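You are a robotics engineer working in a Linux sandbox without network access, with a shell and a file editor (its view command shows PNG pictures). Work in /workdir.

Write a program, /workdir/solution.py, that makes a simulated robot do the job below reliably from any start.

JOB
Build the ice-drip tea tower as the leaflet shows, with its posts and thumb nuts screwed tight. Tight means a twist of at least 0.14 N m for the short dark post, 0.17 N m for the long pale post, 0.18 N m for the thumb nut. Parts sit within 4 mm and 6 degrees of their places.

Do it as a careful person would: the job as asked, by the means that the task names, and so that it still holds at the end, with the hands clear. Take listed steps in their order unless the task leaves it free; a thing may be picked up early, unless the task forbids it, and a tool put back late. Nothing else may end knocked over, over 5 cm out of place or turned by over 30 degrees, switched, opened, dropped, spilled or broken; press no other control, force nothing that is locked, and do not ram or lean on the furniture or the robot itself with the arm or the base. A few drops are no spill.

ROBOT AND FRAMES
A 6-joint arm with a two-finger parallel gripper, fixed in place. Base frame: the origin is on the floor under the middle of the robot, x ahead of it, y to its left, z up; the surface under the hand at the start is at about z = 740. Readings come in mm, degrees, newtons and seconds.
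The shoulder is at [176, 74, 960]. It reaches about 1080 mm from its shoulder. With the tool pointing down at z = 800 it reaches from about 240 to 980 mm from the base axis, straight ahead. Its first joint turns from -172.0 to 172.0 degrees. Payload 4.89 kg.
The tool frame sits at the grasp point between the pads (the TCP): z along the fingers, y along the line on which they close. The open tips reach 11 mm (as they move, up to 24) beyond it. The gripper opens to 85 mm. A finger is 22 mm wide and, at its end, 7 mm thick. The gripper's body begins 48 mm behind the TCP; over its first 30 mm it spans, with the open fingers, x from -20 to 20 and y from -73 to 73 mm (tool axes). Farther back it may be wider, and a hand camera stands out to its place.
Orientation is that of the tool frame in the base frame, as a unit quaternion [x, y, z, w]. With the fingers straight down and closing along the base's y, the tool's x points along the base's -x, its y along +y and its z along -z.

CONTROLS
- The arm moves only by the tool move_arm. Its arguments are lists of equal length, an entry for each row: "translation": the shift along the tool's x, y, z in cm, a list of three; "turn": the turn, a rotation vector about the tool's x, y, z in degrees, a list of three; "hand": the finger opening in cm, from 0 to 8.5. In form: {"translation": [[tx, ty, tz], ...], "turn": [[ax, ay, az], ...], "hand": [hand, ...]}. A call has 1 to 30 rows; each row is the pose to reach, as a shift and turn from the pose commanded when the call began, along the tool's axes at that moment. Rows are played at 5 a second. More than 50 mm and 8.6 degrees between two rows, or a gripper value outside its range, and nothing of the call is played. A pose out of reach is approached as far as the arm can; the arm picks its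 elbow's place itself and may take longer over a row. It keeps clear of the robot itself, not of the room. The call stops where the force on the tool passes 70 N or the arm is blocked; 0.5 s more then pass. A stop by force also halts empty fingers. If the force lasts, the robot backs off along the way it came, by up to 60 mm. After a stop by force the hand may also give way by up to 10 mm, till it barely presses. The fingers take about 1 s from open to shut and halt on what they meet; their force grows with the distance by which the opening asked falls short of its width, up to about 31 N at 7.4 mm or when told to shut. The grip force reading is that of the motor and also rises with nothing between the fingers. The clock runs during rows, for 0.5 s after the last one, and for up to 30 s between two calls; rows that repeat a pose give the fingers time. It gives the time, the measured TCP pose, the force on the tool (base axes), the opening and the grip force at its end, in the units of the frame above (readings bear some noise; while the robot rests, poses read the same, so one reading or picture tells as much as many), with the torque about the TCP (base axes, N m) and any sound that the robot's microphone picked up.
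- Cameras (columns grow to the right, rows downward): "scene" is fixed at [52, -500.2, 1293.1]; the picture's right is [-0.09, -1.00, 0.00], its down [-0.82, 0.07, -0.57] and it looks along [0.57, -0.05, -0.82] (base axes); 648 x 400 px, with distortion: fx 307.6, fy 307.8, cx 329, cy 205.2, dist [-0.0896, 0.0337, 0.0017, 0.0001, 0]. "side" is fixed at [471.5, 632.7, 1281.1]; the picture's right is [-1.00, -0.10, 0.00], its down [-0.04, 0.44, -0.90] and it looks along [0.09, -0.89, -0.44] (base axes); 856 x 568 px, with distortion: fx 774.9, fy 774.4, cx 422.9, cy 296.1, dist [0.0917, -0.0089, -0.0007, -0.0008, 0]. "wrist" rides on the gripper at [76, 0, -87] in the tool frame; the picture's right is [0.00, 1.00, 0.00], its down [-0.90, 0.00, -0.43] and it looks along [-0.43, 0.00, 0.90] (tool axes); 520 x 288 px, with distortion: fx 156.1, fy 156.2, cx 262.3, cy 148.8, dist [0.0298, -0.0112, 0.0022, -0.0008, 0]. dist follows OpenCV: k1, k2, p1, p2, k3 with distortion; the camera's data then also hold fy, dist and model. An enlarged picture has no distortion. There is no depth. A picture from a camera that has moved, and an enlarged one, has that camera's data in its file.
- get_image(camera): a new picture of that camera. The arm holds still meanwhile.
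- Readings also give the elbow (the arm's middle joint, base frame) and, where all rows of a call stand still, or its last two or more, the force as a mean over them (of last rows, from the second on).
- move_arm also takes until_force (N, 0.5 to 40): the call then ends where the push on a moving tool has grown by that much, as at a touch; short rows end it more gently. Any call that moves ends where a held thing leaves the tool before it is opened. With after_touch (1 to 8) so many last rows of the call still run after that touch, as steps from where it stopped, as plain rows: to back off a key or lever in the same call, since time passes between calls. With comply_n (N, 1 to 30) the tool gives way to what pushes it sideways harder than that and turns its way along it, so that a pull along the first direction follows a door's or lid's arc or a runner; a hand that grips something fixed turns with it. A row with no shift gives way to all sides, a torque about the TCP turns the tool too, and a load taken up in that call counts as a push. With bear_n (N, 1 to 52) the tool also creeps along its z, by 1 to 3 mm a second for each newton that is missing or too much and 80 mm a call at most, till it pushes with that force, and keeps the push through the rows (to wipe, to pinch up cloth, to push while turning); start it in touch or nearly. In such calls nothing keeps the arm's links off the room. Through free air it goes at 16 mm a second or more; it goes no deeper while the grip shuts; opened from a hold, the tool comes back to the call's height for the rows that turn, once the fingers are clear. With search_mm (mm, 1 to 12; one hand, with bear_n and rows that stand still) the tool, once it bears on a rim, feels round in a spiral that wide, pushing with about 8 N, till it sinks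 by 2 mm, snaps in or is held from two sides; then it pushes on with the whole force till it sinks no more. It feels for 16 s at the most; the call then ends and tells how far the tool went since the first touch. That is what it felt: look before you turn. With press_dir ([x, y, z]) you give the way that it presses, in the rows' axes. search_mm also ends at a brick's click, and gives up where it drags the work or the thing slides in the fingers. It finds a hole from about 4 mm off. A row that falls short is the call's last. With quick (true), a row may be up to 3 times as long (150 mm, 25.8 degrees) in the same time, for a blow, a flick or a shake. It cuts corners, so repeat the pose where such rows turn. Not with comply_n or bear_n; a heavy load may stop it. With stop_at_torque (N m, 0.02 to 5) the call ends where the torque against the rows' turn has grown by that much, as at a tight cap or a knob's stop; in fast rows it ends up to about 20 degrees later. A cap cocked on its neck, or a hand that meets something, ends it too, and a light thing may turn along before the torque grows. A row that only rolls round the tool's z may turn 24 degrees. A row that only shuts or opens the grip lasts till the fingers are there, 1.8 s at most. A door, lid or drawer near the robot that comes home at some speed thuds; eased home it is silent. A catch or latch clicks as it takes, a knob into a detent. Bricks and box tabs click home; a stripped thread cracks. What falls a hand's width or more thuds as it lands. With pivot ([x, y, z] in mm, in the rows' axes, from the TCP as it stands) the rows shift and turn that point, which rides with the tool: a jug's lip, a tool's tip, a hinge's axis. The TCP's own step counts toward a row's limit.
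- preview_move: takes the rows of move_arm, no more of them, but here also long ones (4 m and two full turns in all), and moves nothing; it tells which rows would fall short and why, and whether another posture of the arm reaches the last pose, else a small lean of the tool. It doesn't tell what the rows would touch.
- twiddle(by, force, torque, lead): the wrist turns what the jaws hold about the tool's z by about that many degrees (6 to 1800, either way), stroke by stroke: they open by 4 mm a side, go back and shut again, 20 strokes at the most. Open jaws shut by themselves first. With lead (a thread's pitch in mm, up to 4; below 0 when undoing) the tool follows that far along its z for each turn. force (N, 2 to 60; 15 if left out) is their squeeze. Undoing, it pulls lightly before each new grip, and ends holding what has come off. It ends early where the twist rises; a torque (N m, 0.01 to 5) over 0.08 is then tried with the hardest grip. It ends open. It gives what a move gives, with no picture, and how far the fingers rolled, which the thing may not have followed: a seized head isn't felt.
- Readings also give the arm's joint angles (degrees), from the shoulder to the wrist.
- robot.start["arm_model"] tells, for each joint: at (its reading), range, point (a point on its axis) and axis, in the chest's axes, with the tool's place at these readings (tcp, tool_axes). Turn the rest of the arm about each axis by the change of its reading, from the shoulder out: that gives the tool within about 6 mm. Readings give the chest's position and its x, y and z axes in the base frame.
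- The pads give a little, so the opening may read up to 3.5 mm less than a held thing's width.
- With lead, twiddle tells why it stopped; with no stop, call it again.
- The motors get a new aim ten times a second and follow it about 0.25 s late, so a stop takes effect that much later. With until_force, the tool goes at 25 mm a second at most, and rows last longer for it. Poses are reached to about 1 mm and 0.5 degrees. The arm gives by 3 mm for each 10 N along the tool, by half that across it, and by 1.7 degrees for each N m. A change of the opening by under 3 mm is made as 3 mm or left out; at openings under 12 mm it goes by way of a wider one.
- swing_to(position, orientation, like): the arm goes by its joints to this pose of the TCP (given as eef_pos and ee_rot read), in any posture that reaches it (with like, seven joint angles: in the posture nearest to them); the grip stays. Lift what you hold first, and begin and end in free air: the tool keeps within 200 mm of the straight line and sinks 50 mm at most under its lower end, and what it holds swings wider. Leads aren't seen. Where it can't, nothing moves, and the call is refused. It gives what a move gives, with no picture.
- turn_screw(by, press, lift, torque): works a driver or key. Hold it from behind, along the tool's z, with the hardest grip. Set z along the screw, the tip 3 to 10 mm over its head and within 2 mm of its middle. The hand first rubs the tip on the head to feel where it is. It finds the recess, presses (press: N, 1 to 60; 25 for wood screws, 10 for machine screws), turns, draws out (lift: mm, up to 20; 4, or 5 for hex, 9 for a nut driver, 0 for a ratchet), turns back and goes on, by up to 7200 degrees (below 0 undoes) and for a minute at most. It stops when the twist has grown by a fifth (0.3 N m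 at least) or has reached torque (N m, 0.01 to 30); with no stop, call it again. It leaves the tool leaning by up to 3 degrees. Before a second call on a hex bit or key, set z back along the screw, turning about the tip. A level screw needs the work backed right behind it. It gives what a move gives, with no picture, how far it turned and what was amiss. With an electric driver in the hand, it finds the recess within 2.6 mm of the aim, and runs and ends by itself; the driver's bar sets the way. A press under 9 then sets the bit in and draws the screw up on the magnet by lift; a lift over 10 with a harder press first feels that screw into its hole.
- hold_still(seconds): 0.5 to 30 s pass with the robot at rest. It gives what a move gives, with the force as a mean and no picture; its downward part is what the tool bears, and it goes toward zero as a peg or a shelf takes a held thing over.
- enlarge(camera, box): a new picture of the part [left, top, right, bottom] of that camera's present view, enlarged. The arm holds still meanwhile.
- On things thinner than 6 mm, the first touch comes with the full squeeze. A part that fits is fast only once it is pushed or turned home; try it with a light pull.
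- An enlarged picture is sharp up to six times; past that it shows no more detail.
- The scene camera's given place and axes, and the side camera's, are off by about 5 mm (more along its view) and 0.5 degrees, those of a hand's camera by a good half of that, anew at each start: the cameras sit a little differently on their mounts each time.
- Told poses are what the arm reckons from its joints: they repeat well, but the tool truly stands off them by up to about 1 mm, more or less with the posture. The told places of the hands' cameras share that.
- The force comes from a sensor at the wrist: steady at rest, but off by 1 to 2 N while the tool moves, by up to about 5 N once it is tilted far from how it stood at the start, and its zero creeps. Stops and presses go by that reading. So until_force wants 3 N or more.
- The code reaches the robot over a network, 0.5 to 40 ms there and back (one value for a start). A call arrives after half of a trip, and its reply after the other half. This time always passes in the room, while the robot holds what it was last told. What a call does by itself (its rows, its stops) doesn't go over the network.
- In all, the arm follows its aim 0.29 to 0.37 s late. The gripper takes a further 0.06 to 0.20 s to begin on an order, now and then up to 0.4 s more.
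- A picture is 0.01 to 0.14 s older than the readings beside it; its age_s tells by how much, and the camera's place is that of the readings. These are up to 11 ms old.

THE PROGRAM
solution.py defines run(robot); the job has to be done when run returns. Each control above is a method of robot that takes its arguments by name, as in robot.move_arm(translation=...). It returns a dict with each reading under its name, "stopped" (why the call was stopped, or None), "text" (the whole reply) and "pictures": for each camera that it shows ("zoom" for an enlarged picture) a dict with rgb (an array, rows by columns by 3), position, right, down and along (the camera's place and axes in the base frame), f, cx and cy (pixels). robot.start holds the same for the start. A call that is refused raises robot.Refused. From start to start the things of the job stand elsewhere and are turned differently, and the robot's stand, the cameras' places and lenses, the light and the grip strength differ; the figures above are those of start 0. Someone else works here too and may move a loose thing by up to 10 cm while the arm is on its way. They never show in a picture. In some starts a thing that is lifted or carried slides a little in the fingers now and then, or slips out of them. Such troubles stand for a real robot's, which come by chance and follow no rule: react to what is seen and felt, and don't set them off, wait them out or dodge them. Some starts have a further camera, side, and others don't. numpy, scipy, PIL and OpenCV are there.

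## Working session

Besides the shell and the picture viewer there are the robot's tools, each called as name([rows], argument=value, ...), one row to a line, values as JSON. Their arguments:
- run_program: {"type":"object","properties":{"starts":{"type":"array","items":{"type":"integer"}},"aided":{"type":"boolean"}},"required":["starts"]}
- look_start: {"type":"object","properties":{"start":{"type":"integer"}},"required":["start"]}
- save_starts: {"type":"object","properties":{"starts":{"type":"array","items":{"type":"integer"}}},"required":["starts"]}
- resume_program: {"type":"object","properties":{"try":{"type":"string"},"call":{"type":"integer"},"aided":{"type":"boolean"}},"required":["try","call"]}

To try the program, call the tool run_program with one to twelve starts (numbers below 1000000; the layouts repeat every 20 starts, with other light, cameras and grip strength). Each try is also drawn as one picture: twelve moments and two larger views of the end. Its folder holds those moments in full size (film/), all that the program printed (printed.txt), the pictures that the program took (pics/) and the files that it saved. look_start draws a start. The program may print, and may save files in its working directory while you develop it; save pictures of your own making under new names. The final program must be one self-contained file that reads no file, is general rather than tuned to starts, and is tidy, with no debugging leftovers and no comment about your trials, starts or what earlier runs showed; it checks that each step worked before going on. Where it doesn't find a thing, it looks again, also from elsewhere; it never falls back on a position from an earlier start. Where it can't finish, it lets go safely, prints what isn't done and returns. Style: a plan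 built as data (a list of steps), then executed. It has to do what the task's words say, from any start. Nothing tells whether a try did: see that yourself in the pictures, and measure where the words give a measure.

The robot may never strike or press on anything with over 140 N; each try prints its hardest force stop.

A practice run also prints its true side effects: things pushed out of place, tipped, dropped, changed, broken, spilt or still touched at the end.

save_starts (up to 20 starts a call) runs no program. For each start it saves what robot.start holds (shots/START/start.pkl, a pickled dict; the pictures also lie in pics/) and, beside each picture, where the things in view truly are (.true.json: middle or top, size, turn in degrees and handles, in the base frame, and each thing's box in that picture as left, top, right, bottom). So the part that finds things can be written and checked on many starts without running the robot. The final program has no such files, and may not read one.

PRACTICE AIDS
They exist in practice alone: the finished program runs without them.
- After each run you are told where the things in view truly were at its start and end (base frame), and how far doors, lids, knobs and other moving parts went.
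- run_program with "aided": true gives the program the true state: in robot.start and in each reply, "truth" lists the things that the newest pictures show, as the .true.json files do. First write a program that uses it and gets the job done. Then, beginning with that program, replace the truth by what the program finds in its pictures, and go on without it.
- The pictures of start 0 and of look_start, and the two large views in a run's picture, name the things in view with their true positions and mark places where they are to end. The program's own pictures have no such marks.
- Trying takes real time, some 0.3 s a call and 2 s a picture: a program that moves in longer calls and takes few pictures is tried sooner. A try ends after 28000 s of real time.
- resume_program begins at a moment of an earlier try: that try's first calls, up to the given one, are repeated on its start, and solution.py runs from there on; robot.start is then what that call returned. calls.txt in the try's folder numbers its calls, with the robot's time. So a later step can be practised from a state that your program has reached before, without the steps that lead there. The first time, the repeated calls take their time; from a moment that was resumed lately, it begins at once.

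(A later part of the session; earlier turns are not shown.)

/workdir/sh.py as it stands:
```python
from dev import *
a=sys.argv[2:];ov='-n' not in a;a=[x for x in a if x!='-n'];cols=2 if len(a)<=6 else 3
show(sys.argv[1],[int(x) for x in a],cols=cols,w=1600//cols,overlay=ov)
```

run_program(starts=[39,54,58,43,45,50,51,46], aided=true)

```text
start 39: the program ran to its end; ended at 1438 s after 530 calls; force stops 0; side effects: none; picture: runs/015_start39/film.png
truly, at the start (base frame, mm): tower base middle [472.0, -366.0, 757.0], turned 58.0 degrees; glass beaker middle [430.0, -639.0, 773.0], turned 57.0 degrees; tower shelf middle [699.0, -163.0, 757.0], turned -143.0 degrees; seat ring middle [116.0, -424.0, 749.0], turned 41.0 degrees; tower shelf middle [752.0, -235.0, 757.0], turned -143.0 degrees; seat ring middle [241.0, -448.0, 749.0], turned 160.0 degrees; leaf funnel middle [659.0, -389.0, 776.0], turned 161.0 degrees; leaf basket middle [208.0, -524.0, 758.0], turned 128.0 degrees; drip plate middle [285.0, -313.0, 748.0], turned -26.0 degrees; ice funnel middle [45.0, -533.0, 786.0], turned 146.0 degrees; funnel lid middle [315.0, -750.0, 748.0], turned -166.0 degrees; valve needle middle [252.0, -639.0, 796.0], turned -135.0 degrees; short dark post middle [479.0, -118.0, 752.0], turned 179.0 degrees; long pale post middle [577.0, -32.0, 797.0], turned -172.0 degrees; thumb nut middle [392.0, -165.0, 748.0], turned 131.0 degrees; short dark post middle [368.0, -262.0, 752.0], turned -77.0 degrees
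truly, at the end (base frame, mm): tower base middle [488.0, -374.0, 757.0], turned 67.0 degrees; glass beaker middle [487.0, -373.0, 791.0], turned 64.0 degrees; tower shelf middle [489.0, -374.0, 951.0], turned 67.0 degrees; seat ring middle [488.0, -374.0, 956.0], turned 78.0 degrees; tower shelf middle [488.0, -374.0, 847.0], turned 67.0 degrees; seat ring middle [489.0, -374.0, 852.0], turned -170.0 degrees; leaf funnel middle [488.0, -374.0, 871.0], turned 137.0 degrees; leaf basket middle [488.0, -374.0, 897.0], turned 150.0 degrees; drip plate middle [488.0, -373.0, 916.0], turned -19.0 degrees; ice funnel middle [488.0, -374.0, 985.0], turned -163.0 degrees; funnel lid middle [488.0, -374.0, 1032.0], turned -127.0 degrees; valve needle middle [488.0, -374.0, 1008.0], turned -99.0 degrees; short dark post middle [517.0, -305.0, 813.0], turned -60.0 degrees; long pale post middle [458.0, -443.0, 909.0], turned 117.0 degrees; thumb nut middle [458.0, -443.0, 964.0], turned 91.0 degrees; short dark post middle [458.0, -443.0, 813.0], turned 145.0 degrees
The tower is built, its posts and nuts screwed tight.
built 17 t 1438.3

start 54: the program ran to its end; ended at 1325 s after 484 calls; force stops 0; side effects: none; picture: runs/015_start54/film.png
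truly, at the start (base frame, mm): tower base middle [525.0, -377.0, 757.0], turned 48.0 degrees; glass beaker middle [423.0, -521.0, 773.0], turned -18.0 degrees; tower shelf middle [711.0, -187.0, 757.0], turned -153.0 degrees; seat ring middle [521.0, -229.0, 749.0], turned 58.0 degrees; tower shelf middle [752.0, -268.0, 757.0], turned -153.0 degrees; seat ring middle [175.0, -642.0, 749.0], turned 95.0 degrees; leaf funnel middle [316.0, -499.0, 776.0], turned 83.0 degrees; leaf basket middle [390.0, -327.0, 758.0], turned -158.0 degrees; drip plate middle [205.0, -559.0, 748.0], turned -12.0 degrees; ice funnel middle [588.0, -496.0, 786.0], turned 27.0 degrees; funnel lid middle [347.0, -860.0, 748.0], turned 24.0 degrees; valve needle middle [364.0, -731.0, 796.0], turned -140.0 degrees; short dark post middle [846.0, 0.0, 752.0], turned 164.0 degrees; long pale post middle [623.0, -101.0, 797.0], turned -133.0 degrees; thumb nut middle [721.0, -459.0, 748.0], turned -77.0 degrees; short dark post middle [414.0, -215.0, 752.0], turned -91.0 degrees
truly, at the end (base frame, mm): tower base middle [523.0, -375.0, 757.0], turned 47.0 degrees; glass beaker middle [524.0, -374.0, 791.0], turned -46.0 degrees; tower shelf middle [524.0, -374.0, 951.0], turned 47.0 degrees; seat ring middle [523.0, -374.0, 956.0], turned 44.0 degrees; tower shelf middle [524.0, -375.0, 847.0], turned 47.0 degrees; seat ring middle [524.0, -374.0, 852.0], turned 97.0 degrees; leaf funnel middle [524.0, -374.0, 871.0], turned 69.0 degrees; leaf basket middle [524.0, -374.0, 897.0], turned 173.0 degrees; drip plate middle [524.0, -374.0, 916.0], turned -10.0 degrees; ice funnel middle [523.0, -374.0, 985.0], turned 59.0 degrees; funnel lid middle [523.0, -374.0, 1032.0], turned 40.0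 degrees; valve needle middle [523.0, -374.0, 1008.0], turned -108.0 degrees; short dark post middle [575.0, -321.0, 813.0], turned -129.0 degrees; long pale post middle [472.0, -429.0, 909.0], turned -170.0 degrees; thumb nut middle [575.0, -321.0, 964.0], turned -88.0 degrees; short dark post middle [472.0, -429.0, 813.0], turned 100.0 degrees
The tower is built, its posts and nuts screwed tight.
built 17 t 1325.3

start 58: the program ran to its end; ended at 1228 s after 486 calls; force stops 0; side effects: none; picture: runs/015_start58/film.png
truly, at the start (base frame, mm): tower base middle [469.0, -444.0, 757.0], turned -144.0 degrees; glass beaker middle [371.0, -721.0, 773.0], turned 64.0 degrees; tower shelf middle [629.0, -208.0, 757.0], turned -131.0 degrees; seat ring middle [227.0, -488.0, 749.0], turned 64.0 degrees; tower shelf middle [697.0, -267.0, 757.0], turned -131.0 degrees; seat ring middle [238.0, -593.0, 749.0], turned 39.0 degrees; leaf funnel middle [493.0, -640.0, 776.0], turned 40.0 degrees; leaf basket middle [141.0, -449.0, 758.0], turned -81.0 degrees; drip plate middle [297.0, -443.0, 748.0], turned 141.0 degrees; ice funnel middle [491.0, -796.0, 786.0], turned 113.0 degrees; funnel lid middle [88.0, -662.0, 748.0], turned 48.0 degrees; valve needle middle [217.0, -745.0, 796.0], turned -135.0 degrees; short dark post middle [386.0, -299.0, 752.0], turned -78.0 degrees; long pale post middle [525.0, -294.0, 797.0], turned -152.0 degrees; thumb nut middle [278.0, -344.0, 748.0], turned 135.0 degrees; short dark post middle [468.0, -202.0, 752.0], turned -90.0 degrees
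truly, at the end (base frame, mm): tower base middle [469.0, -444.0, 757.0], turned -144.0 degrees; glass beaker middle [469.0, -444.0, 791.0], turned 40.0 degrees; tower shelf middle [470.0, -444.0, 951.0], turned 36.0 degrees; seat ring middle [470.0, -443.0, 852.0], turned 39.0 degrees; tower shelf middle [470.0, -444.0, 847.0], turned 36.0 degrees; seat ring middle [300.0, -578.0, 749.0], turned 80.0 degrees; leaf funnel middle [470.0, -443.0, 871.0], turned 1.0 degrees; leaf basket middle [470.0, -444.0, 897.0], turned -91.0 degrees; drip plate middle [469.0, -444.0, 916.0], turned 116.0 degrees; ice funnel middle [491.0, -796.0, 786.0], turned 113.0 degrees; funnel lid middle [88.0, -662.0, 748.0], turned 48.0 degrees; valve needle middle [217.0, -745.0, 796.0], turned -135.0 degrees; short dark post middle [408.0, -488.0, 813.0], turned 84.0 degrees; long pale post middle [408.0, -488.0, 909.0], turned 180.0 degrees; thumb nut middle [530.0, -400.0, 964.0], turned 142.0 degrees; short dark post middle [530.0, -400.0, 813.0], turned -16.0 degrees
lower ring: the arm was stopped (the held thing left the tool)
upper shelf: the arm was stopped (the held thing left the tool)
first nut: the arm was stopped (the held thing left the tool)
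second nut: the hand finds no way to take a nut
second nut: the hand finds no way to take a nut
second nut: the hand finds no way to take a nut
second nut: the hand finds no way to take a nut
second nut: the hand finds no way to take a nut
Not done: second nut, upper ring, ice funnel, lid, needle
built 12 t 1227.8

start 43: the program ran to its end; ended at 354 s after 214 calls; force stops 0; side effects: none; picture: runs/015_start43/film.png
truly, at the start (base frame, mm): tower base middle [560.0, -373.0, 757.0], turned -48.0 degrees; glass beaker middle [230.0, -256.0, 773.0], turned -12.0 degrees; tower shelf middle [708.0, -52.0, 757.0], turned -152.0 degrees; seat ring middle [139.0, -540.0, 749.0], turned -96.0 degrees; tower shelf middle [751.0, -131.0, 757.0], turned -152.0 degrees; seat ring middle [173.0, -345.0, 749.0], turned -67.0 degrees; leaf funnel middle [450.0, -562.0, 776.0], turned 80.0 degrees; leaf basket middle [397.0, -106.0, 758.0], turned -84.0 degrees; drip plate middle [297.0, -454.0, 748.0], turned -84.0 degrees; ice funnel middle [409.0, -389.0, 786.0], turned -42.0 degrees; funnel lid middle [193.0, -620.0, 748.0], turned 150.0 degrees; valve needle middle [287.0, -604.0, 796.0], turned -135.0 degrees; short dark post middle [644.0, -277.0, 752.0], turned -37.0 degrees; long pale post middle [559.0, -10.0, 797.0], turned -145.0 degrees; thumb nut middle [350.0, -280.0, 748.0], turned 30.0 degrees; short dark post middle [417.0, -220.0, 752.0], turned 12.0 degrees
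truly, at the end (base frame, mm): tower base middle [560.0, -373.0, 757.0], turned -48.0 degrees; glass beaker middle [230.0, -256.0, 773.0], turned -12.0 degrees; tower shelf middle [708.0, -52.0, 757.0], turned -152.0 degrees; seat ring middle [139.0, -540.0, 749.0], turned -96.0 degrees; tower shelf middle [751.0, -131.0, 757.0], turned -152.0 degrees; seat ring middle [173.0, -345.0, 749.0], turned -67.0 degrees; leaf funnel middle [450.0, -562.0, 776.0], turned 80.0 degrees; leaf basket middle [397.0, -106.0, 758.0], turned -84.0 degrees; drip plate middle [297.0, -454.0, 748.0], turned -84.0 degrees; ice funnel middle [409.0, -389.0, 786.0], turned -42.0 degrees; funnel lid middle [193.0, -620.0, 748.0], turned 150.0 degrees; valve needle middle [287.0, -604.0, 796.0], turned -135.0 degrees; short dark post middle [509.0, -318.0, 813.0], turned 110.0 degrees; long pale post middle [559.0, -10.0, 797.0], turned -145.0 degrees; thumb nut middle [349.0, -279.0, 748.0], turned 30.0 degrees; short dark post middle [22.0, -480.0, 752.0], turned -5.0 degrees
second dark post: the arm was stopped (the held thing left the tool)
second dark post: the dark post cannot be taken upright
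second dark post: row 1 steps farther than a row can; nothing moved
second dark post: row 1 steps farther than a row can; nothing moved
second dark post: row 1 steps farther than a row can; nothing moved
Not done: second dark post, beaker, lower shelf, first pale post, second pale post, lower ring, leaf funnel, basket, drip plate, upper shelf, first nut, second nut, upper ring, ice funnel, lid, needle
built 1 t 353.9

start 45: the program ran to its end; ended at 63 s after 59 calls; force stops 0; side effects: none; picture: runs/015_start45/film.png
truly, at the start (base frame, mm): tower base middle [537.0, -362.0, 757.0], turned -134.0 degrees; glass beaker middle [598.0, -161.0, 773.0], turned 162.0 degrees; tower shelf middle [812.0, -146.0, 757.0], turned -162.0 degrees; seat ring middle [687.0, -399.0, 749.0], turned 88.0 degrees; tower shelf middle [840.0, -232.0, 757.0], turned -162.0 degrees; seat ring middle [228.0, -416.0, 749.0], turned 56.0 degrees; leaf funnel middle [664.0, -551.0, 776.0], turned -5.0 degrees; leaf basket middle [374.0, -430.0, 758.0], turned -113.0 degrees; drip plate middle [186.0, -484.0, 748.0], turned -146.0 degrees; ice funnel middle [284.0, -532.0, 786.0], turned 77.0 degrees; funnel lid middle [321.0, -352.0, 748.0], turned -175.0 degrees; valve needle middle [364.0, -718.0, 796.0], turned -126.0 degrees; short dark post middle [554.0, -91.0, 752.0], turned 15.0 degrees; long pale post middle [697.0, -100.0, 797.0], turned -103.0 degrees; thumb nut middle [745.0, -65.0, 748.0], turned 102.0 degrees; short dark post middle [683.0, -23.0, 752.0], turned -139.0 degrees
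truly, at the end (base frame, mm): tower base middle [537.0, -362.0, 757.0], turned -134.0 degrees; glass beaker middle [598.0, -161.0, 773.0], turned 162.0 degrees; tower shelf middle [812.0, -146.0, 757.0], turned -162.0 degrees; seat ring middle [687.0, -399.0, 749.0], turned 88.0 degrees; tower shelf middle [840.0, -232.0, 757.0], turned -162.0 degrees; seat ring middle [228.0, -416.0, 749.0], turned 56.0 degrees; leaf funnel middle [664.0, -551.0, 776.0], turned -5.0 degrees; leaf basket middle [374.0, -430.0, 758.0], turned -113.0 degrees; drip plate middle [186.0, -484.0, 748.0], turned -146.0 degrees; ice funnel middle [284.0, -532.0, 786.0], turned 77.0 degrees; funnel lid middle [321.0, -352.0, 748.0], turned -175.0 degrees; valve needle middle [364.0, -718.0, 796.0], turned -126.0 degrees; short dark post middle [554.0, -91.0, 752.0], turned 15.0 degrees; long pale post middle [697.0, -100.0, 797.0], turned -103.0 degrees; thumb nut middle [745.0, -65.0, 748.0], turned 102.0 degrees; short dark post middle [683.0, -23.0, 752.0], turned -139.0 degrees
survey: the base is not to be seen
survey: the base is not to be seen
Not done: first dark post, second dark post, beaker, lower shelf, first pale post, second pale post, lower ring, leaf funnel, basket, drip plate, upper shelf, first nut, second nut, upper ring, ice funnel, lid, needle
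built -1 t 63.4

start 50: the program ran to its end; ended at 920 s after 384 calls; force stops 0; side effects: none; picture: runs/015_start50/film.png
truly, at the start (base frame, mm): tower base middle [565.0, -383.0, 757.0], turned -133.0 degrees; glass beaker middle [735.0, -417.0, 773.0], turned 19.0 degrees; tower shelf middle [728.0, -167.0, 757.0], turned -147.0 degrees; seat ring middle [584.0, -586.0, 749.0], turned 31.0 degrees; tower shelf middle [778.0, -242.0, 757.0], turned -147.0 degrees; seat ring middle [223.0, -487.0, 749.0], turned -46.0 degrees; leaf funnel middle [324.0, -333.0, 776.0], turned 20.0 degrees; leaf basket middle [172.0, -661.0, 758.0], turned -56.0 degrees; drip plate middle [148.0, -522.0, 748.0], turned 109.0 degrees; ice funnel middle [647.0, -525.0, 786.0], turned 141.0 degrees; funnel lid middle [370.0, -870.0, 748.0], turned 98.0 degrees; valve needle middle [314.0, -606.0, 796.0], turned -114.0 degrees; short dark post middle [801.0, -366.0, 752.0], turned 115.0 degrees; long pale post middle [558.0, -103.0, 797.0], turned -124.0 degrees; thumb nut middle [513.0, -128.0, 748.0], turned -150.0 degrees; short dark post middle [445.0, -264.0, 752.0], turned 146.0 degrees
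truly, at the end (base frame, mm): tower base middle [559.0, -382.0, 757.0], turned -136.0 degrees; glass beaker middle [559.0, -382.0, 791.0], turned -27.0 degrees; tower shelf middle [728.0, -167.0, 757.0], turned -147.0 degrees; seat ring middle [559.0, -381.0, 852.0], turned 42.0 degrees; tower shelf middle [559.0, -382.0, 847.0], turned 43.0 degrees; seat ring middle [223.0, -487.0, 749.0], turned -46.0 degrees; leaf funnel middle [559.0, -381.0, 871.0], turned -11.0 degrees; leaf basket middle [374.0, -615.0, 758.0], turned -80.0 degrees; drip plate middle [148.0, -522.0, 748.0], turned 109.0 degrees; ice funnel middle [647.0, -525.0, 786.0], turned 141.0 degrees; funnel lid middle [370.0, -870.0, 748.0], turned 98.0 degrees; valve needle middle [314.0, -606.0, 796.0], turned -114.0 degrees; short dark post middle [613.0, -330.0, 813.0], turned 107.0 degrees; long pale post middle [505.0, -434.0, 909.0], turned 67.0 degrees; thumb nut middle [513.0, -128.0, 748.0], turned -150.0 degrees; short dark post middle [505.0, -434.0, 813.0], turned -28.0 degrees
second pale post: the arm was stopped (the held thing left the tool)
basket: the arm was stopped (the held thing left the tool)
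basket: the hand finds no way to take a basket
basket: the hand finds no way to take a basket
basket: the hand finds no way to take a basket
basket: the hand finds no way to take a basket
Not done: basket, drip plate, upper shelf, first nut, second nut, upper ring, ice funnel, lid, needle
built 8 t 919.8

start 51: the program ran to its end; ended at 1594 s after 634 calls; force stops 0; side effects: none; picture: runs/015_start51/film.png
truly, at the start (base frame, mm): tower base middle [662.0, -369.0, 757.0], turned 37.0 degrees; glass beaker middle [425.0, -193.0, 773.0], turned 107.0 degrees; tower shelf middle [783.0, -148.0, 757.0], turned -112.0 degrees; seat ring middle [539.0, -214.0, 749.0], turned -154.0 degrees; tower shelf middle [866.0, -183.0, 757.0], turned -112.0 degrees; seat ring middle [515.0, -297.0, 749.0], turned -44.0 degrees; leaf funnel middle [283.0, -426.0, 776.0], turned 173.0 degrees; leaf basket middle [572.0, -595.0, 758.0], turned 45.0 degrees; drip plate middle [361.0, -288.0, 748.0], turned 43.0 degrees; ice funnel middle [455.0, -413.0, 786.0], turned 140.0 degrees; funnel lid middle [319.0, -505.0, 748.0], turned -129.0 degrees; valve needle middle [358.0, -604.0, 796.0], turned -135.0 degrees; short dark post middle [921.0, -7.0, 752.0], turned -22.0 degrees; long pale post middle [643.0, -69.0, 797.0], turned -135.0 degrees; thumb nut middle [404.0, -367.0, 748.0], turned -28.0 degrees; short dark post middle [708.0, -18.0, 752.0], turned -78.0 degrees
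truly, at the end (base frame, mm): tower base middle [661.0, -369.0, 757.0], turned 37.0 degrees; glass beaker middle [661.0, -369.0, 791.0], turned 144.0 degrees; tower shelf middle [662.0, -368.0, 951.0], turned -143.0 degrees; seat ring middle [662.0, -369.0, 956.0], turned -145.0 degrees; tower shelf middle [661.0, -368.0, 847.0], turned -143.0 degrees; seat ring middle [661.0, -368.0, 852.0], turned -96.0 degrees; leaf funnel middle [661.0, -368.0, 871.0], turned -33.0 degrees; leaf basket middle [662.0, -368.0, 897.0], turned 112.0 degrees; drip plate middle [661.0, -367.0, 916.0], turned 95.0 degrees; ice funnel middle [662.0, -369.0, 985.0], turned 162.0 degrees; funnel lid middle [662.0, -368.0, 1032.0], turned -92.0 degrees; valve needle middle [662.0, -368.0, 1008.0], turned -98.0 degrees; short dark post middle [721.0, -324.0, 813.0], turned 113.0 degrees; long pale post middle [601.0, -414.0, 909.0], turned -163.0 degrees; thumb nut middle [601.0, -414.0, 964.0], turned -39.0 degrees; short dark post middle [601.0, -414.0, 813.0], turned 106.0 degrees
lower shelf: the arm was stopped (the held thing left the tool)
first pale post: the arm was stopped (stopped in row 3: the held thing left the tool; the commanded pose is now the measured one)
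second pale post: the arm was stopped (the held thing left the tool)
leaf funnel: the arm was stopped (the held thing left the tool)
upper ring: the arm was stopped (the held thing left the tool)
The tower is built, its posts and nuts screwed tight.
built 17 t 1594.4

start 46: the program ran to its end; ended at 1444 s after 582 calls; force stops 0; side effects: none; picture: runs/015_start46/film.png
truly, at the start (base frame, mm): tower base middle [596.0, -472.0, 757.0], turned -58.0 degrees; glass beaker middle [169.0, -798.0, 773.0], turned 21.0 degrees; tower shelf middle [712.0, -302.0, 757.0], turned -137.0 degrees; seat ring middle [438.0, -554.0, 749.0], turned 167.0 degrees; tower shelf middle [774.0, -368.0, 757.0], turned -137.0 degrees; seat ring middle [517.0, -595.0, 749.0], turned -131.0 degrees; leaf funnel middle [315.0, -606.0, 776.0], turned 112.0 degrees; leaf basket middle [93.0, -633.0, 758.0], turned -172.0 degrees; drip plate middle [228.0, -577.0, 748.0], turned -103.0 degrees; ice funnel middle [419.0, -899.0, 786.0], turned -82.0 degrees; funnel lid middle [582.0, -750.0, 748.0], turned 53.0 degrees; valve needle middle [308.0, -790.0, 796.0], turned -138.0 degrees; short dark post middle [495.0, -260.0, 752.0], turned -42.0 degrees; long pale post middle [550.0, -218.0, 797.0], turned -138.0 degrees; thumb nut middle [592.0, -160.0, 748.0], turned -34.0 degrees; short dark post middle [374.0, -374.0, 752.0], turned 60.0 degrees
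truly, at the end (base frame, mm): tower base middle [596.0, -471.0, 757.0], turned -59.0 degrees; glass beaker middle [597.0, -471.0, 791.0], turned 156.0 degrees; tower shelf middle [596.0, -472.0, 951.0], turned 121.0 degrees; seat ring middle [488.0, -541.0, 749.0], turned 155.0 degrees; tower shelf middle [596.0, -472.0, 847.0], turned 121.0 degrees; seat ring middle [596.0, -472.0, 852.0], turned -85.0 degrees; leaf funnel middle [596.0, -472.0, 871.0], turned 144.0 degrees; leaf basket middle [595.0, -473.0, 897.0], turned -131.0 degrees; drip plate middle [595.0, -473.0, 916.0], turned -9.0 degrees; ice funnel middle [419.0, -899.0, 786.0], turned -82.0 degrees; funnel lid middle [582.0, -750.0, 748.0], turned 53.0 degrees; valve needle middle [311.0, -791.0, 796.0], turned -135.0 degrees; short dark post middle [557.0, -407.0, 813.0], turned 92.0 degrees; long pale post middle [635.0, -536.0, 909.0], turned -169.0 degrees; thumb nut middle [557.0, -407.0, 964.0], turned -70.0 degrees; short dark post middle [635.0, -536.0, 813.0], turned -20.0 degrees
first dark post: the arm was stopped (the held thing left the tool)
beaker: the arm was stopped (stopped in row 3: the held thing left the tool; the commanded pose is now the measured one)
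beaker: the arm was stopped (the held thing left the tool)
first pale post: the arm was stopped (stopped in row 4: the held thing left the tool; the commanded pose is now the measured one)
drip plate: the arm was stopped (the held thing left the tool)
second nut: the arm was stopped (the held thing left the tool)
second nut: the arm was stopped (stopped in row 7: the held thing left the tool; the commanded pose is now the measured one)
second nut: the hand finds no way to take a nut
second nut: the hand finds no way to take a nut
second nut: the hand finds no way to take a nut
Not done: second nut, upper ring, ice funnel, lid, needle
built 12 t 1443.5
```

```bash
cd /workdir && ./lg.sh 015_start39 015_start54 015_start58 015_start50 015_start51 015_start46 | grep -v "> recover\|INJECT row\|> find_again\|the held thing left" | cut -c1-175
```

```text
== 015_start39
: 73 c49 locate ice funnel (view22,view23) <ice funnel [ 45. -533. 786.] tilt0 s0.48> TRUE d[-0. -0. 0.] tilt0
first dark p: 111 c74 track view31 change [0.2 0.4 0.1] [0.1 0.1] sup 0.55 z55.5 tilt0.1 TRUE d[-0.6 -0.1 -4. ] tilt0
first dark p: 113 c77 track view32 change [ 0.5 -0.1 0.2] [-0. 0.6] sup 0.59 z32.0 tilt0.6 TRUE d[-0.5 -0.7 -3.5] tilt0
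first dark p: 115 c79 track view33 change [ 0.3 -0. 0.3] [-0. 0.2] sup 0.63 z31.7 tilt0.8 TRUE d[-0.3 -0.9 -3.2] tilt0
first dark p: 119 c80 . move 6 hand 16.0 SEARCH stopped in row 6: sank [-0.1, 0.2, 0.0] [ 511.6 -301.8 841.8] F [-0.1 -0.7 -0.5] op 24.9 38.0
first dark p: 119 c81 track view34 change [-0. 0.1 0. ] [0. 0.1] sup 0.64 z31.6 tilt1.0 TRUE d[-0.2 -1.1 -3.1] tilt0
first dark p: 121 c83 track view35 change [0.4 0. 0.2] [-0.7 0.3] sup 0.62 z55.5 tilt1.0 TRUE d[ 0.6 -0.8 -4. ] tilt1
first dark p: 121 c83 tower (view35) True base moved [2.7 9. ] -0.58 TRUE d[ 0. -0.3 0.5] tilt0
first dark p: 122 c85 track view36 change [0.2 0. 0.1] [-0.1 0.2] sup 0.61 z56.2 tilt0.4 TRUE d[ 0.2 -1.6 -3.7] tilt1
first dark p: 125 c88 track view37 change [-0. 0.1 -0.1] [0. 0.3] sup 0.64 z37.3 tilt0.2 TRUE d[ 0. -1.3 -3.8] tilt1
first dark p: 127 c90 track view38 change [-0.1 0. -0. ] [0.1 0.1] sup 0.62 z33.4 tilt0.7 TRUE d[ 0.6 -1.5 -3.9] tilt0
first dark p: 144 c91 . move 6 hand 16.0 SEARCH [-3.4, 6.2, -0.2] [ 512. -287.1 842.3] F [-3.8 -7.6 2.7] op 24.9 38.6
first dark p: 144 c92 track view39 change [ 0.1 -0.2 -0.1] [0.6 0.6] sup 0.63 z32.0 tilt0.4 TRUE d[ 0.3 -1.7 -3.5] tilt0
first dark p: 146 c94 track view40 change [0.1 0.1 0.1] [-1.6 0. ] sup 0.54 z53.7 tilt2.1 TRUE d[ 0. -0.6 -4.2] tilt3
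first dark p: 146 c94 tower (view40) True base moved [ 7. -13.4] 6.67 TRUE d[ 3. 15.9 18.5] tilt3
first dark p: 150 c97 track view41 change [-1.1 0.1 4.6] [-0.4 2. ] sup 0.79 z28.7 tilt0.6 TRUE d[-0.6 -0.4 0.8] tilt1
second pale : 591 c236 . move 6 hand 16.0 SEARCH stopped in row 6: sank [-0.7, 0.8, -6.2] [ 458.3 -442.8 944. ] F [-0.2 0.3 0.2] op 24.9 30.7
needle: 1413 c515 track view168 change [0.1 0.1 0.2] [-2.1 0.5] sup 0.60 z322.7 tilt2.1 TRUE d[-0.3 0.1 0.3] tilt2
== 015_start54
first dark p: 59 c43 confirm view21 True <dark post [848.5 -0.3 752.5] tilt90 s0.81> moved [ 0.9 -0.2 0. ] 0.0 TRUE d[-2.5 0.3 -0.5] tilt90
first dark p: 61 c45 confirm view22 True <dark post [848.6 -0.3 752.5] tilt90 s0.75> moved [0.1 0. 0. ] 0.0 TRUE d[-2.6 0.3 -0.5] tilt90
second pale : 537 c208 . move 6 hand 16.0 SEARCH stopped in row 6: sank [-1.4, -0.7, -6.2] [ 472.1 -430.5 942.2] F [ 0.8 0. -1. ] op 24.8 33.3
== 015_start58
second pale : 547 c209 . move 6 hand 16.0 SEARCH stopped in row 6: sank [-1.0, 0.6, -6.2] [ 408.4 -489.3 941.8] F [-0.7 1.2 0.6] op 24.9 30.9
lower ring: 660 c233 !! INJECT at [ 328.9 -552.2 955.6] None
lower ring: 681 c246 locate ring (view82,view83) <ring [ 299.9 -578.9 749. ] tilt180 s0.86> TRUE d[0.1 0.9 0. ] tilt180
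upper shelf: 825 c346 !! INJECT at [ 622.4 -231.5 902.6] None
upper shelf: 847 c358 locate shelf (view117,view118) <shelf [ 631.6 -210.2 757. ] tilt0 s0.81> TRUE d[-0.6 0.2 0. ] tilt0
first nut: 895 c392 !! INJECT at [ 585.9 -215.7 943.8] None
first nut: 915 c404 locate nut (view131,view132) <nut [ 575.8 -151.5 748.5] tilt180 s0.87>
second nut: 1133 c434 !! TROUBLE the hand finds no way to take a nut
second nut: 1157 c447 locate nut (view143,view144) <nut [ 576. -151.5 748.5] tilt180 s0.86>
second nut: 1157 c447 !! TROUBLE the hand finds no way to take a nut
second nut: 1180 c459 locate nut (view147,view148) <nut [ 575.6 -151.6 748.5] tilt180 s0.87>
second nut: 1180 c459 !! TROUBLE the hand finds no way to take a nut
second nut: 1202 c471 locate nut (view151,view152) <nut [ 575.7 -151.5 748.5] tilt180 s0.87>
second nut: 1202 c471 !! TROUBLE the hand finds no way to take a nut
second nut: 1224 c483 locate nut (view155,view156) <nut [ 575.8 -151.5 748.5] tilt180 s0.86>
second nut: 1224 c483 !! TROUBLE the hand finds no way to take a nut
== 015_start50
: 59 c40 locate ice funnel (view18,view19) <ice funnel [ 646.8 -525. 786. ] tilt0 s0.47> TRUE d[ 0.2 -0. 0. ] tilt0
first dark p: 68 c44 confirm view21 False <dark post [ 800.5 -366.4 752.5] tilt90 s0.82> moved [0. 0. 0.] -0.0
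first dark p: 68 c44 < take False
first dark p: 80 c50 locate dark post (view22,view23) <dark post [ 842.2 -317.3 752.5] tilt90 s0.69> TRUE d[ 0.8 1.3 -0.5] tilt90
second pale : 536 c212 !! INJECT at [ 565.8 -224.9 964.5] None
second pale : 556 c224 locate pale post (view75,view76) <pale post [626.6 -45.5 752.5] tilt90 s0.71> TRUE d[ 0.4 0.5 -0.5] tilt90
second pale : 556 c224 < choose (<grasp pale post yaw48 lean-36 skew54 open49 along0>,T[620. -40. 740.])
second pale : 593 c251 track view84 change [ 0.4 -0.1 0.1] [0.1 0.3] sup 0.57 z144.2 tilt0.2 TRUE d[-0.3 0.6 -2.7] tilt0
second pale : 596 c254 track view85 change [ 0.2 -0. 0.1] [0. 0.3] sup 0.64 z119.4 tilt0.4 TRUE d[-0.1 0.5 -2.9] tilt0
second pale : 598 c256 track view86 change [ 0. -0. 0.1] [-0.1 0.1] sup 0.63 z119.3 tilt0.5 TRUE d[-0.1 0.5 -2.8] tilt0
second pale : 615 c257 . move 6 hand 16.0 SEARCH [-3.1, -2.0, -0.1] [ 505.3 -434.9 945.6] F [ 1.1 -2.2 1.7] op 24.8 27.8
second pale : 615 c258 track view87 change [-0.2 0.1 2.5] [-0.1 -0.4] sup 0.75 z116.3 tilt0.1 TRUE d[-0.2 0.8 0.2] tilt0
basket: 821 c329 !! INJECT at [ 462.4 -499.1 1010.6] None
basket: 843 c342 locate basket (view110,view111) <basket [ 374.8 -614.4 759.6] tilt172 s0.64> TRUE d[-0.8 -0.6 -1.6] tilt180
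basket: 843 c342 !! TROUBLE the hand finds no way to take a basket
basket: 871 c355 locate basket (view114,view115) <basket [ 374.4 -614.2 759.6] tilt172 s0.64> TRUE d[-0.4 -0.8 -1.6] tilt180
basket: 871 c355 !! TROUBLE the hand finds no way to take a basket
basket: 894 c368 locate basket (view118,view119) <basket [ 374.8 -615. 760.2] tilt174 s0.70> TRUE d[-0.8 -0. -2.2] tilt180
basket: 894 c368 !! TROUBLE the hand finds no way to take a basket
basket: 916 c381 locate basket (view122,view123) <basket [ 374.8 -614.9 760.2] tilt174 s0.73> TRUE d[-0.8 -0.1 -2.2] tilt180
basket: 916 c381 !! TROUBLE the hand finds no way to take a basket
== 015_start51
second dark : 236 c110 track view39 change [-0.1 0.1 -0.3] [ 2.6 -0.2] sup 0.51 z38.3 tilt90.3 TRUE d[-0.9 0.8 -0.1] tilt90
lower shelf: 451 c192 !! INJECT at [ 788.2 -279.8 899.9] None
lower shelf: 472 c204 locate shelf (view64,view65) <shelf [ 850. -196.1 757.9] tilt4 s0.81> TRUE d[-0. 1.1 -0.9] tilt0
first pale p: 533 c245 locate pale post (view78,view79) <pale post [715.9 76.7 796.5] tilt0 s0.63>
second pale : 681 c283 !! INJECT at [ 631. -327.6 969.1] None
second pale : 702 c296 locate pale post (view93,view94) <pale post [ 653.1 -211.3 796.5] tilt0 s0.67> TRUE d[-0.1 0.3 0.5] tilt0
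leaf funnel: 881 c357 !! INJECT at [ 502.4 -434.7 957.8] None
leaf funnel: 902 c370 locate leaf funnel (view115,view116) <leaf funnel [ 413.4 -447.6 776. ] tilt0 s0.81> TRUE d[0.6 0.6 0. ] tilt0
leaf funnel: 918 c380 track view120 change [-0. -0.5 2.7] [-0.1 -0.9] sup 0.76 z140.2 tilt1.4 TRUE d[-0.6 0.9 -0.2] tilt1
upper shelf: 1016 c446 track view141 change [ 0.8 -0.4 6.1] [ 0.2 -0.3] sup 0.86 z242.0 tilt0.2 TRUE d[ 0.4 1.2 -0. ] tilt0
upper ring: 1437 c528 !! INJECT at [ 609.8 -296.2 1006.8] None
upper ring: 1457 c541 locate ring (view166,view167) <ring [ 589.6 -269.8 749. ] tilt0 s0.86> TRUE d[0.4 0.8 0. ] tilt0
== 015_start46
: 61 c39 locate ice funnel (view17,view18) <ice funnel [ 418.5 -898.4 786. ] tilt0 s0.58> TRUE d[ 0.5 -0.6 0. ] tilt0
first dark p: 80 c50 !! INJECT at [711.7 -11.4 946.4] None
first dark p: 100 c62 locate dark post (view24,view25) <dark post [668.3 -57.8 752.5] tilt90 s0.74> TRUE d[-0.3 0.8 -0.5] tilt90
beaker: 442 c169 locate beaker (view55,view56) <beaker [ 153.2 -795. 773. ] tilt0 s0.56> TRUE d[ 0.8 -1. 0. ] tilt0
beaker: 458 c180 !! INJECT at [ 358. -710. 931.7] None
beaker: 479 c193 locate beaker (view62,view63) <beaker [ 175.4 -704.7 768. ] tilt90 s0.41> TRUE d[ 0.6 -1.3 0. ] tilt90
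beaker: 479 c193 < choose (<grasp beaker yaw142 lean-36 skew54 open76 along12>,T[ -20. -720. 740.])
first pale p: 579 c256 confirm view82 True <pale post [ 680.8 -138. 796.5] tilt0 s0.38> moved [ -2.2 -15.8 0. ] -16.6
first pale p: 609 c276 locate pale post (view87,view88) <pale post [ 686.7 -151.9 796.5] tilt0 s0.65>
drip plate: 1018 c410 !! INJECT at [ 488.3 -533.9 952.8] None
drip plate: 1040 c423 locate plate (view131,view132) <plate [ 422.6 -568.6 748. ] tilt0 s0.78> TRUE d[ 0.4 -0.4 0. ] tilt0
second nut: 1319 c506 !! INJECT at [ 569.1 -457.9 1018. ] None
second nut: 1340 c519 locate nut (view160,view161) <nut [ 514.5 -383.1 748.5] tilt0 s0.77>
second nut: 1340 c519 < choose (<grasp nut yaw305 lean24 skew24 open48 along0>,T[ 460. -260. 740.]) cpu1.2
second nut: 1394 c555 locate nut (view171,view172) <nut [ 493.7 -315.1 748.5] tilt180 s0.88>
second nut: 1394 c555 !! TROUBLE the hand finds no way to take a nut
second nut: 1417 c567 locate nut (view175,view176) <nut [ 493.9 -315. 748.5] tilt180 s0.87>
second nut: 1417 c567 !! TROUBLE the hand finds no way to take a nut
second nut: 1440 c579 locate nut (view179,view180) <nut [ 493.8 -314.8 748.5] tilt180 s0.89>
second nut: 1440 c579 !! TROUBLE the hand finds no way to take a nut
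```

```bash
cd /workdir && ./lg.sh 015_start43 | cut -c1-175 | head -40; python3 sh.py 015_start45 1 2 3 4 5 6 7 8 9 10 11 12
```

```text
== 015_start43
: 73 c47 locate ice funnel (view21,view22) <ice funnel [ 408.3 -389.7 786. ] tilt0 s0.50> TRUE d[0.7 0.7 0. ] tilt0
second dark : 247 c100 !! INJECT row 3 of 20
second dark : 251 c103 !! INJECT at [ 379.6 -309.2 916.7] None
second dark : 251 c103 !! TROUBLE the arm was stopped (the held thing left the tool)
second dark : 251 c103 > recover second dark post
second dark : 263 c110 > find_again <dark post [ 370.8 -310.3 767.2] tilt73 s0.83> ()
second dark : 273 c116 locate dark post (view41,view42) <dark post [ 405.8 -311. 752.5] tilt90 s0.68> TRUE d[ 1.2 0. -0.5] tilt90
second dark : 306 c138 < take False
second dark : 306 c138 > find_again <dark post [ 21. -479.7 752.5] tilt90 s0.72>
second dark : 308 c143 locate dark post (view49,view50) <dark post [ 20.6 -479.3 752.5] tilt90 s0.68> TRUE d[ 1.4 -0.7 -0.5] tilt90
second dark : 312 c148 < take False
second dark : 312 c148 > find_again <dark post [ 21. -479.7 752.5] tilt90 s0.73>
second dark : 314 c153 locate dark post (view53,view54) <dark post [ 20.6 -479.4 752.5] tilt90 s0.67> TRUE d[ 1.4 -0.6 -0.5] tilt90
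second dark : 318 c158 < take False
second dark : 318 c158 > find_again <dark post [ 21. -479.7 752.5] tilt90 s0.76>
second dark : 320 c163 locate dark post (view57,view58) <dark post [ 20.6 -479.3 752.5] tilt90 s0.68> TRUE d[ 1.4 -0.7 -0.5] tilt90
second dark : 324 c168 < take False
second dark : 324 c168 > find_again <dark post [ 21. -479.7 752.5] tilt90 s0.75>
second dark : 326 c173 locate dark post (view61,view62) <dark post [ 20.6 -479.4 752.5] tilt90 s0.67> TRUE d[ 1.4 -0.6 -0.5] tilt90
second dark : 330 c178 < take False
second dark : 330 c178 > find_again <dark post [ 21. -479.8 752.5] tilt90 s0.75>
second dark : 332 c183 locate dark post (view65,view66) <dark post [ 20.6 -479.3 752.5] tilt90 s0.68> TRUE d[ 1.4 -0.7 -0.5] tilt90
second dark : 336 c188 < take False
second dark : 336 c188 > find_again <dark post [ 21. -479.7 752.5] tilt90 s0.75>
second dark : 338 c193 locate dark post (view69,view70) <dark post [ 20.7 -479.3 752.5] tilt90 s0.66> TRUE d[ 1.3 -0.7 -0.5] tilt90
second dark : 338 c193 !! TROUBLE the dark post cannot be taken upright
second dark : 338 c193 > recover second dark post
second dark : 343 c198 > recover second dark post
second dark : 347 c203 > recover second dark post
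```

View /workdir/v/a.png

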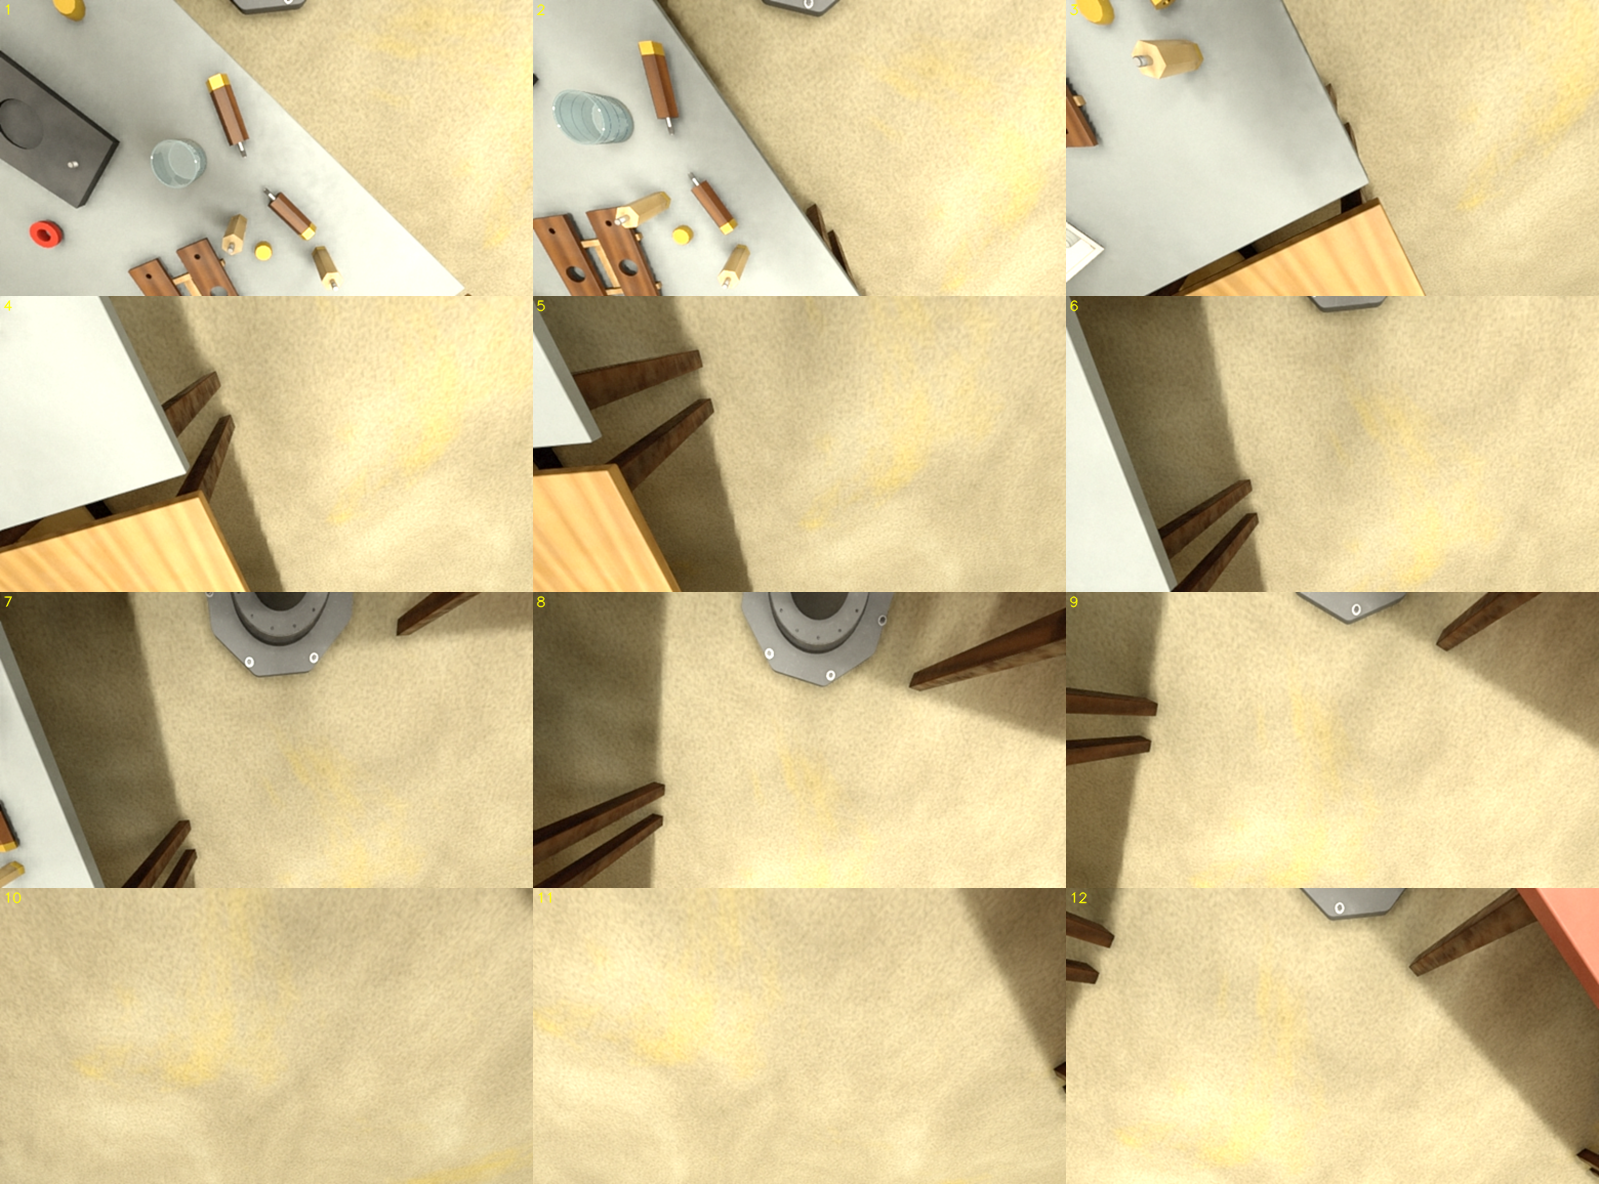

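```bash
cd /workdir && ls && wc -l src/*.py && cat build.sh
```

```text
__pycache__
all5.sh
build.sh
dev.py
dev_extra.py
ed.py
exp_collect.py
inject.on
inject.py
lg.sh
meas.py
mont.py
pics
runs
sh.py
shots
solution.py
src
start0
t1.py
t10.py
t11.py
t12.py
t13.py
t14.py
t15.py
t16.py
t17.py
t18.py
t19.py
t2.py
t20.py
t21.py
t22.py
t23.py
t24.py
t25.py
t26.py
t27.py
t28.py
t3.py
t4.py
t5.py
t6.py
t7.py
t8.py
t9.py
tt.py
v
x1.py
x2.py
xb.sh
   74 src/a_geom.py
  138 src/b_arm.py
  209 src/c_shapes.py
  197 src/d_view.py
  343 src/e_find.py
  109 src/f_room.py
   48 src/g_eyes.py
  152 src/h_work.py
  329 src/i_hand.py
  288 src/j_build.py
   96 src/z_dev.py
 1983 total
#!/bin/bash
# build.sh [final] | build.sh [STOP label] [RESUME file]
cd /workdir
if [ "$1" = final ]; then cat src/[a-y]_*.py > solution.py
else (cat src/[a-y]_*.py; echo; echo "STOP = '$1'; RESUME = '$2'"; sed -e "/^exec(open('.workdir.dev_extra/{r dev_extra.py" -e 'd}' src/z_dev.py) > solution.py; fi
python3 -m py_compile solution.py && wc -l solution.py
```

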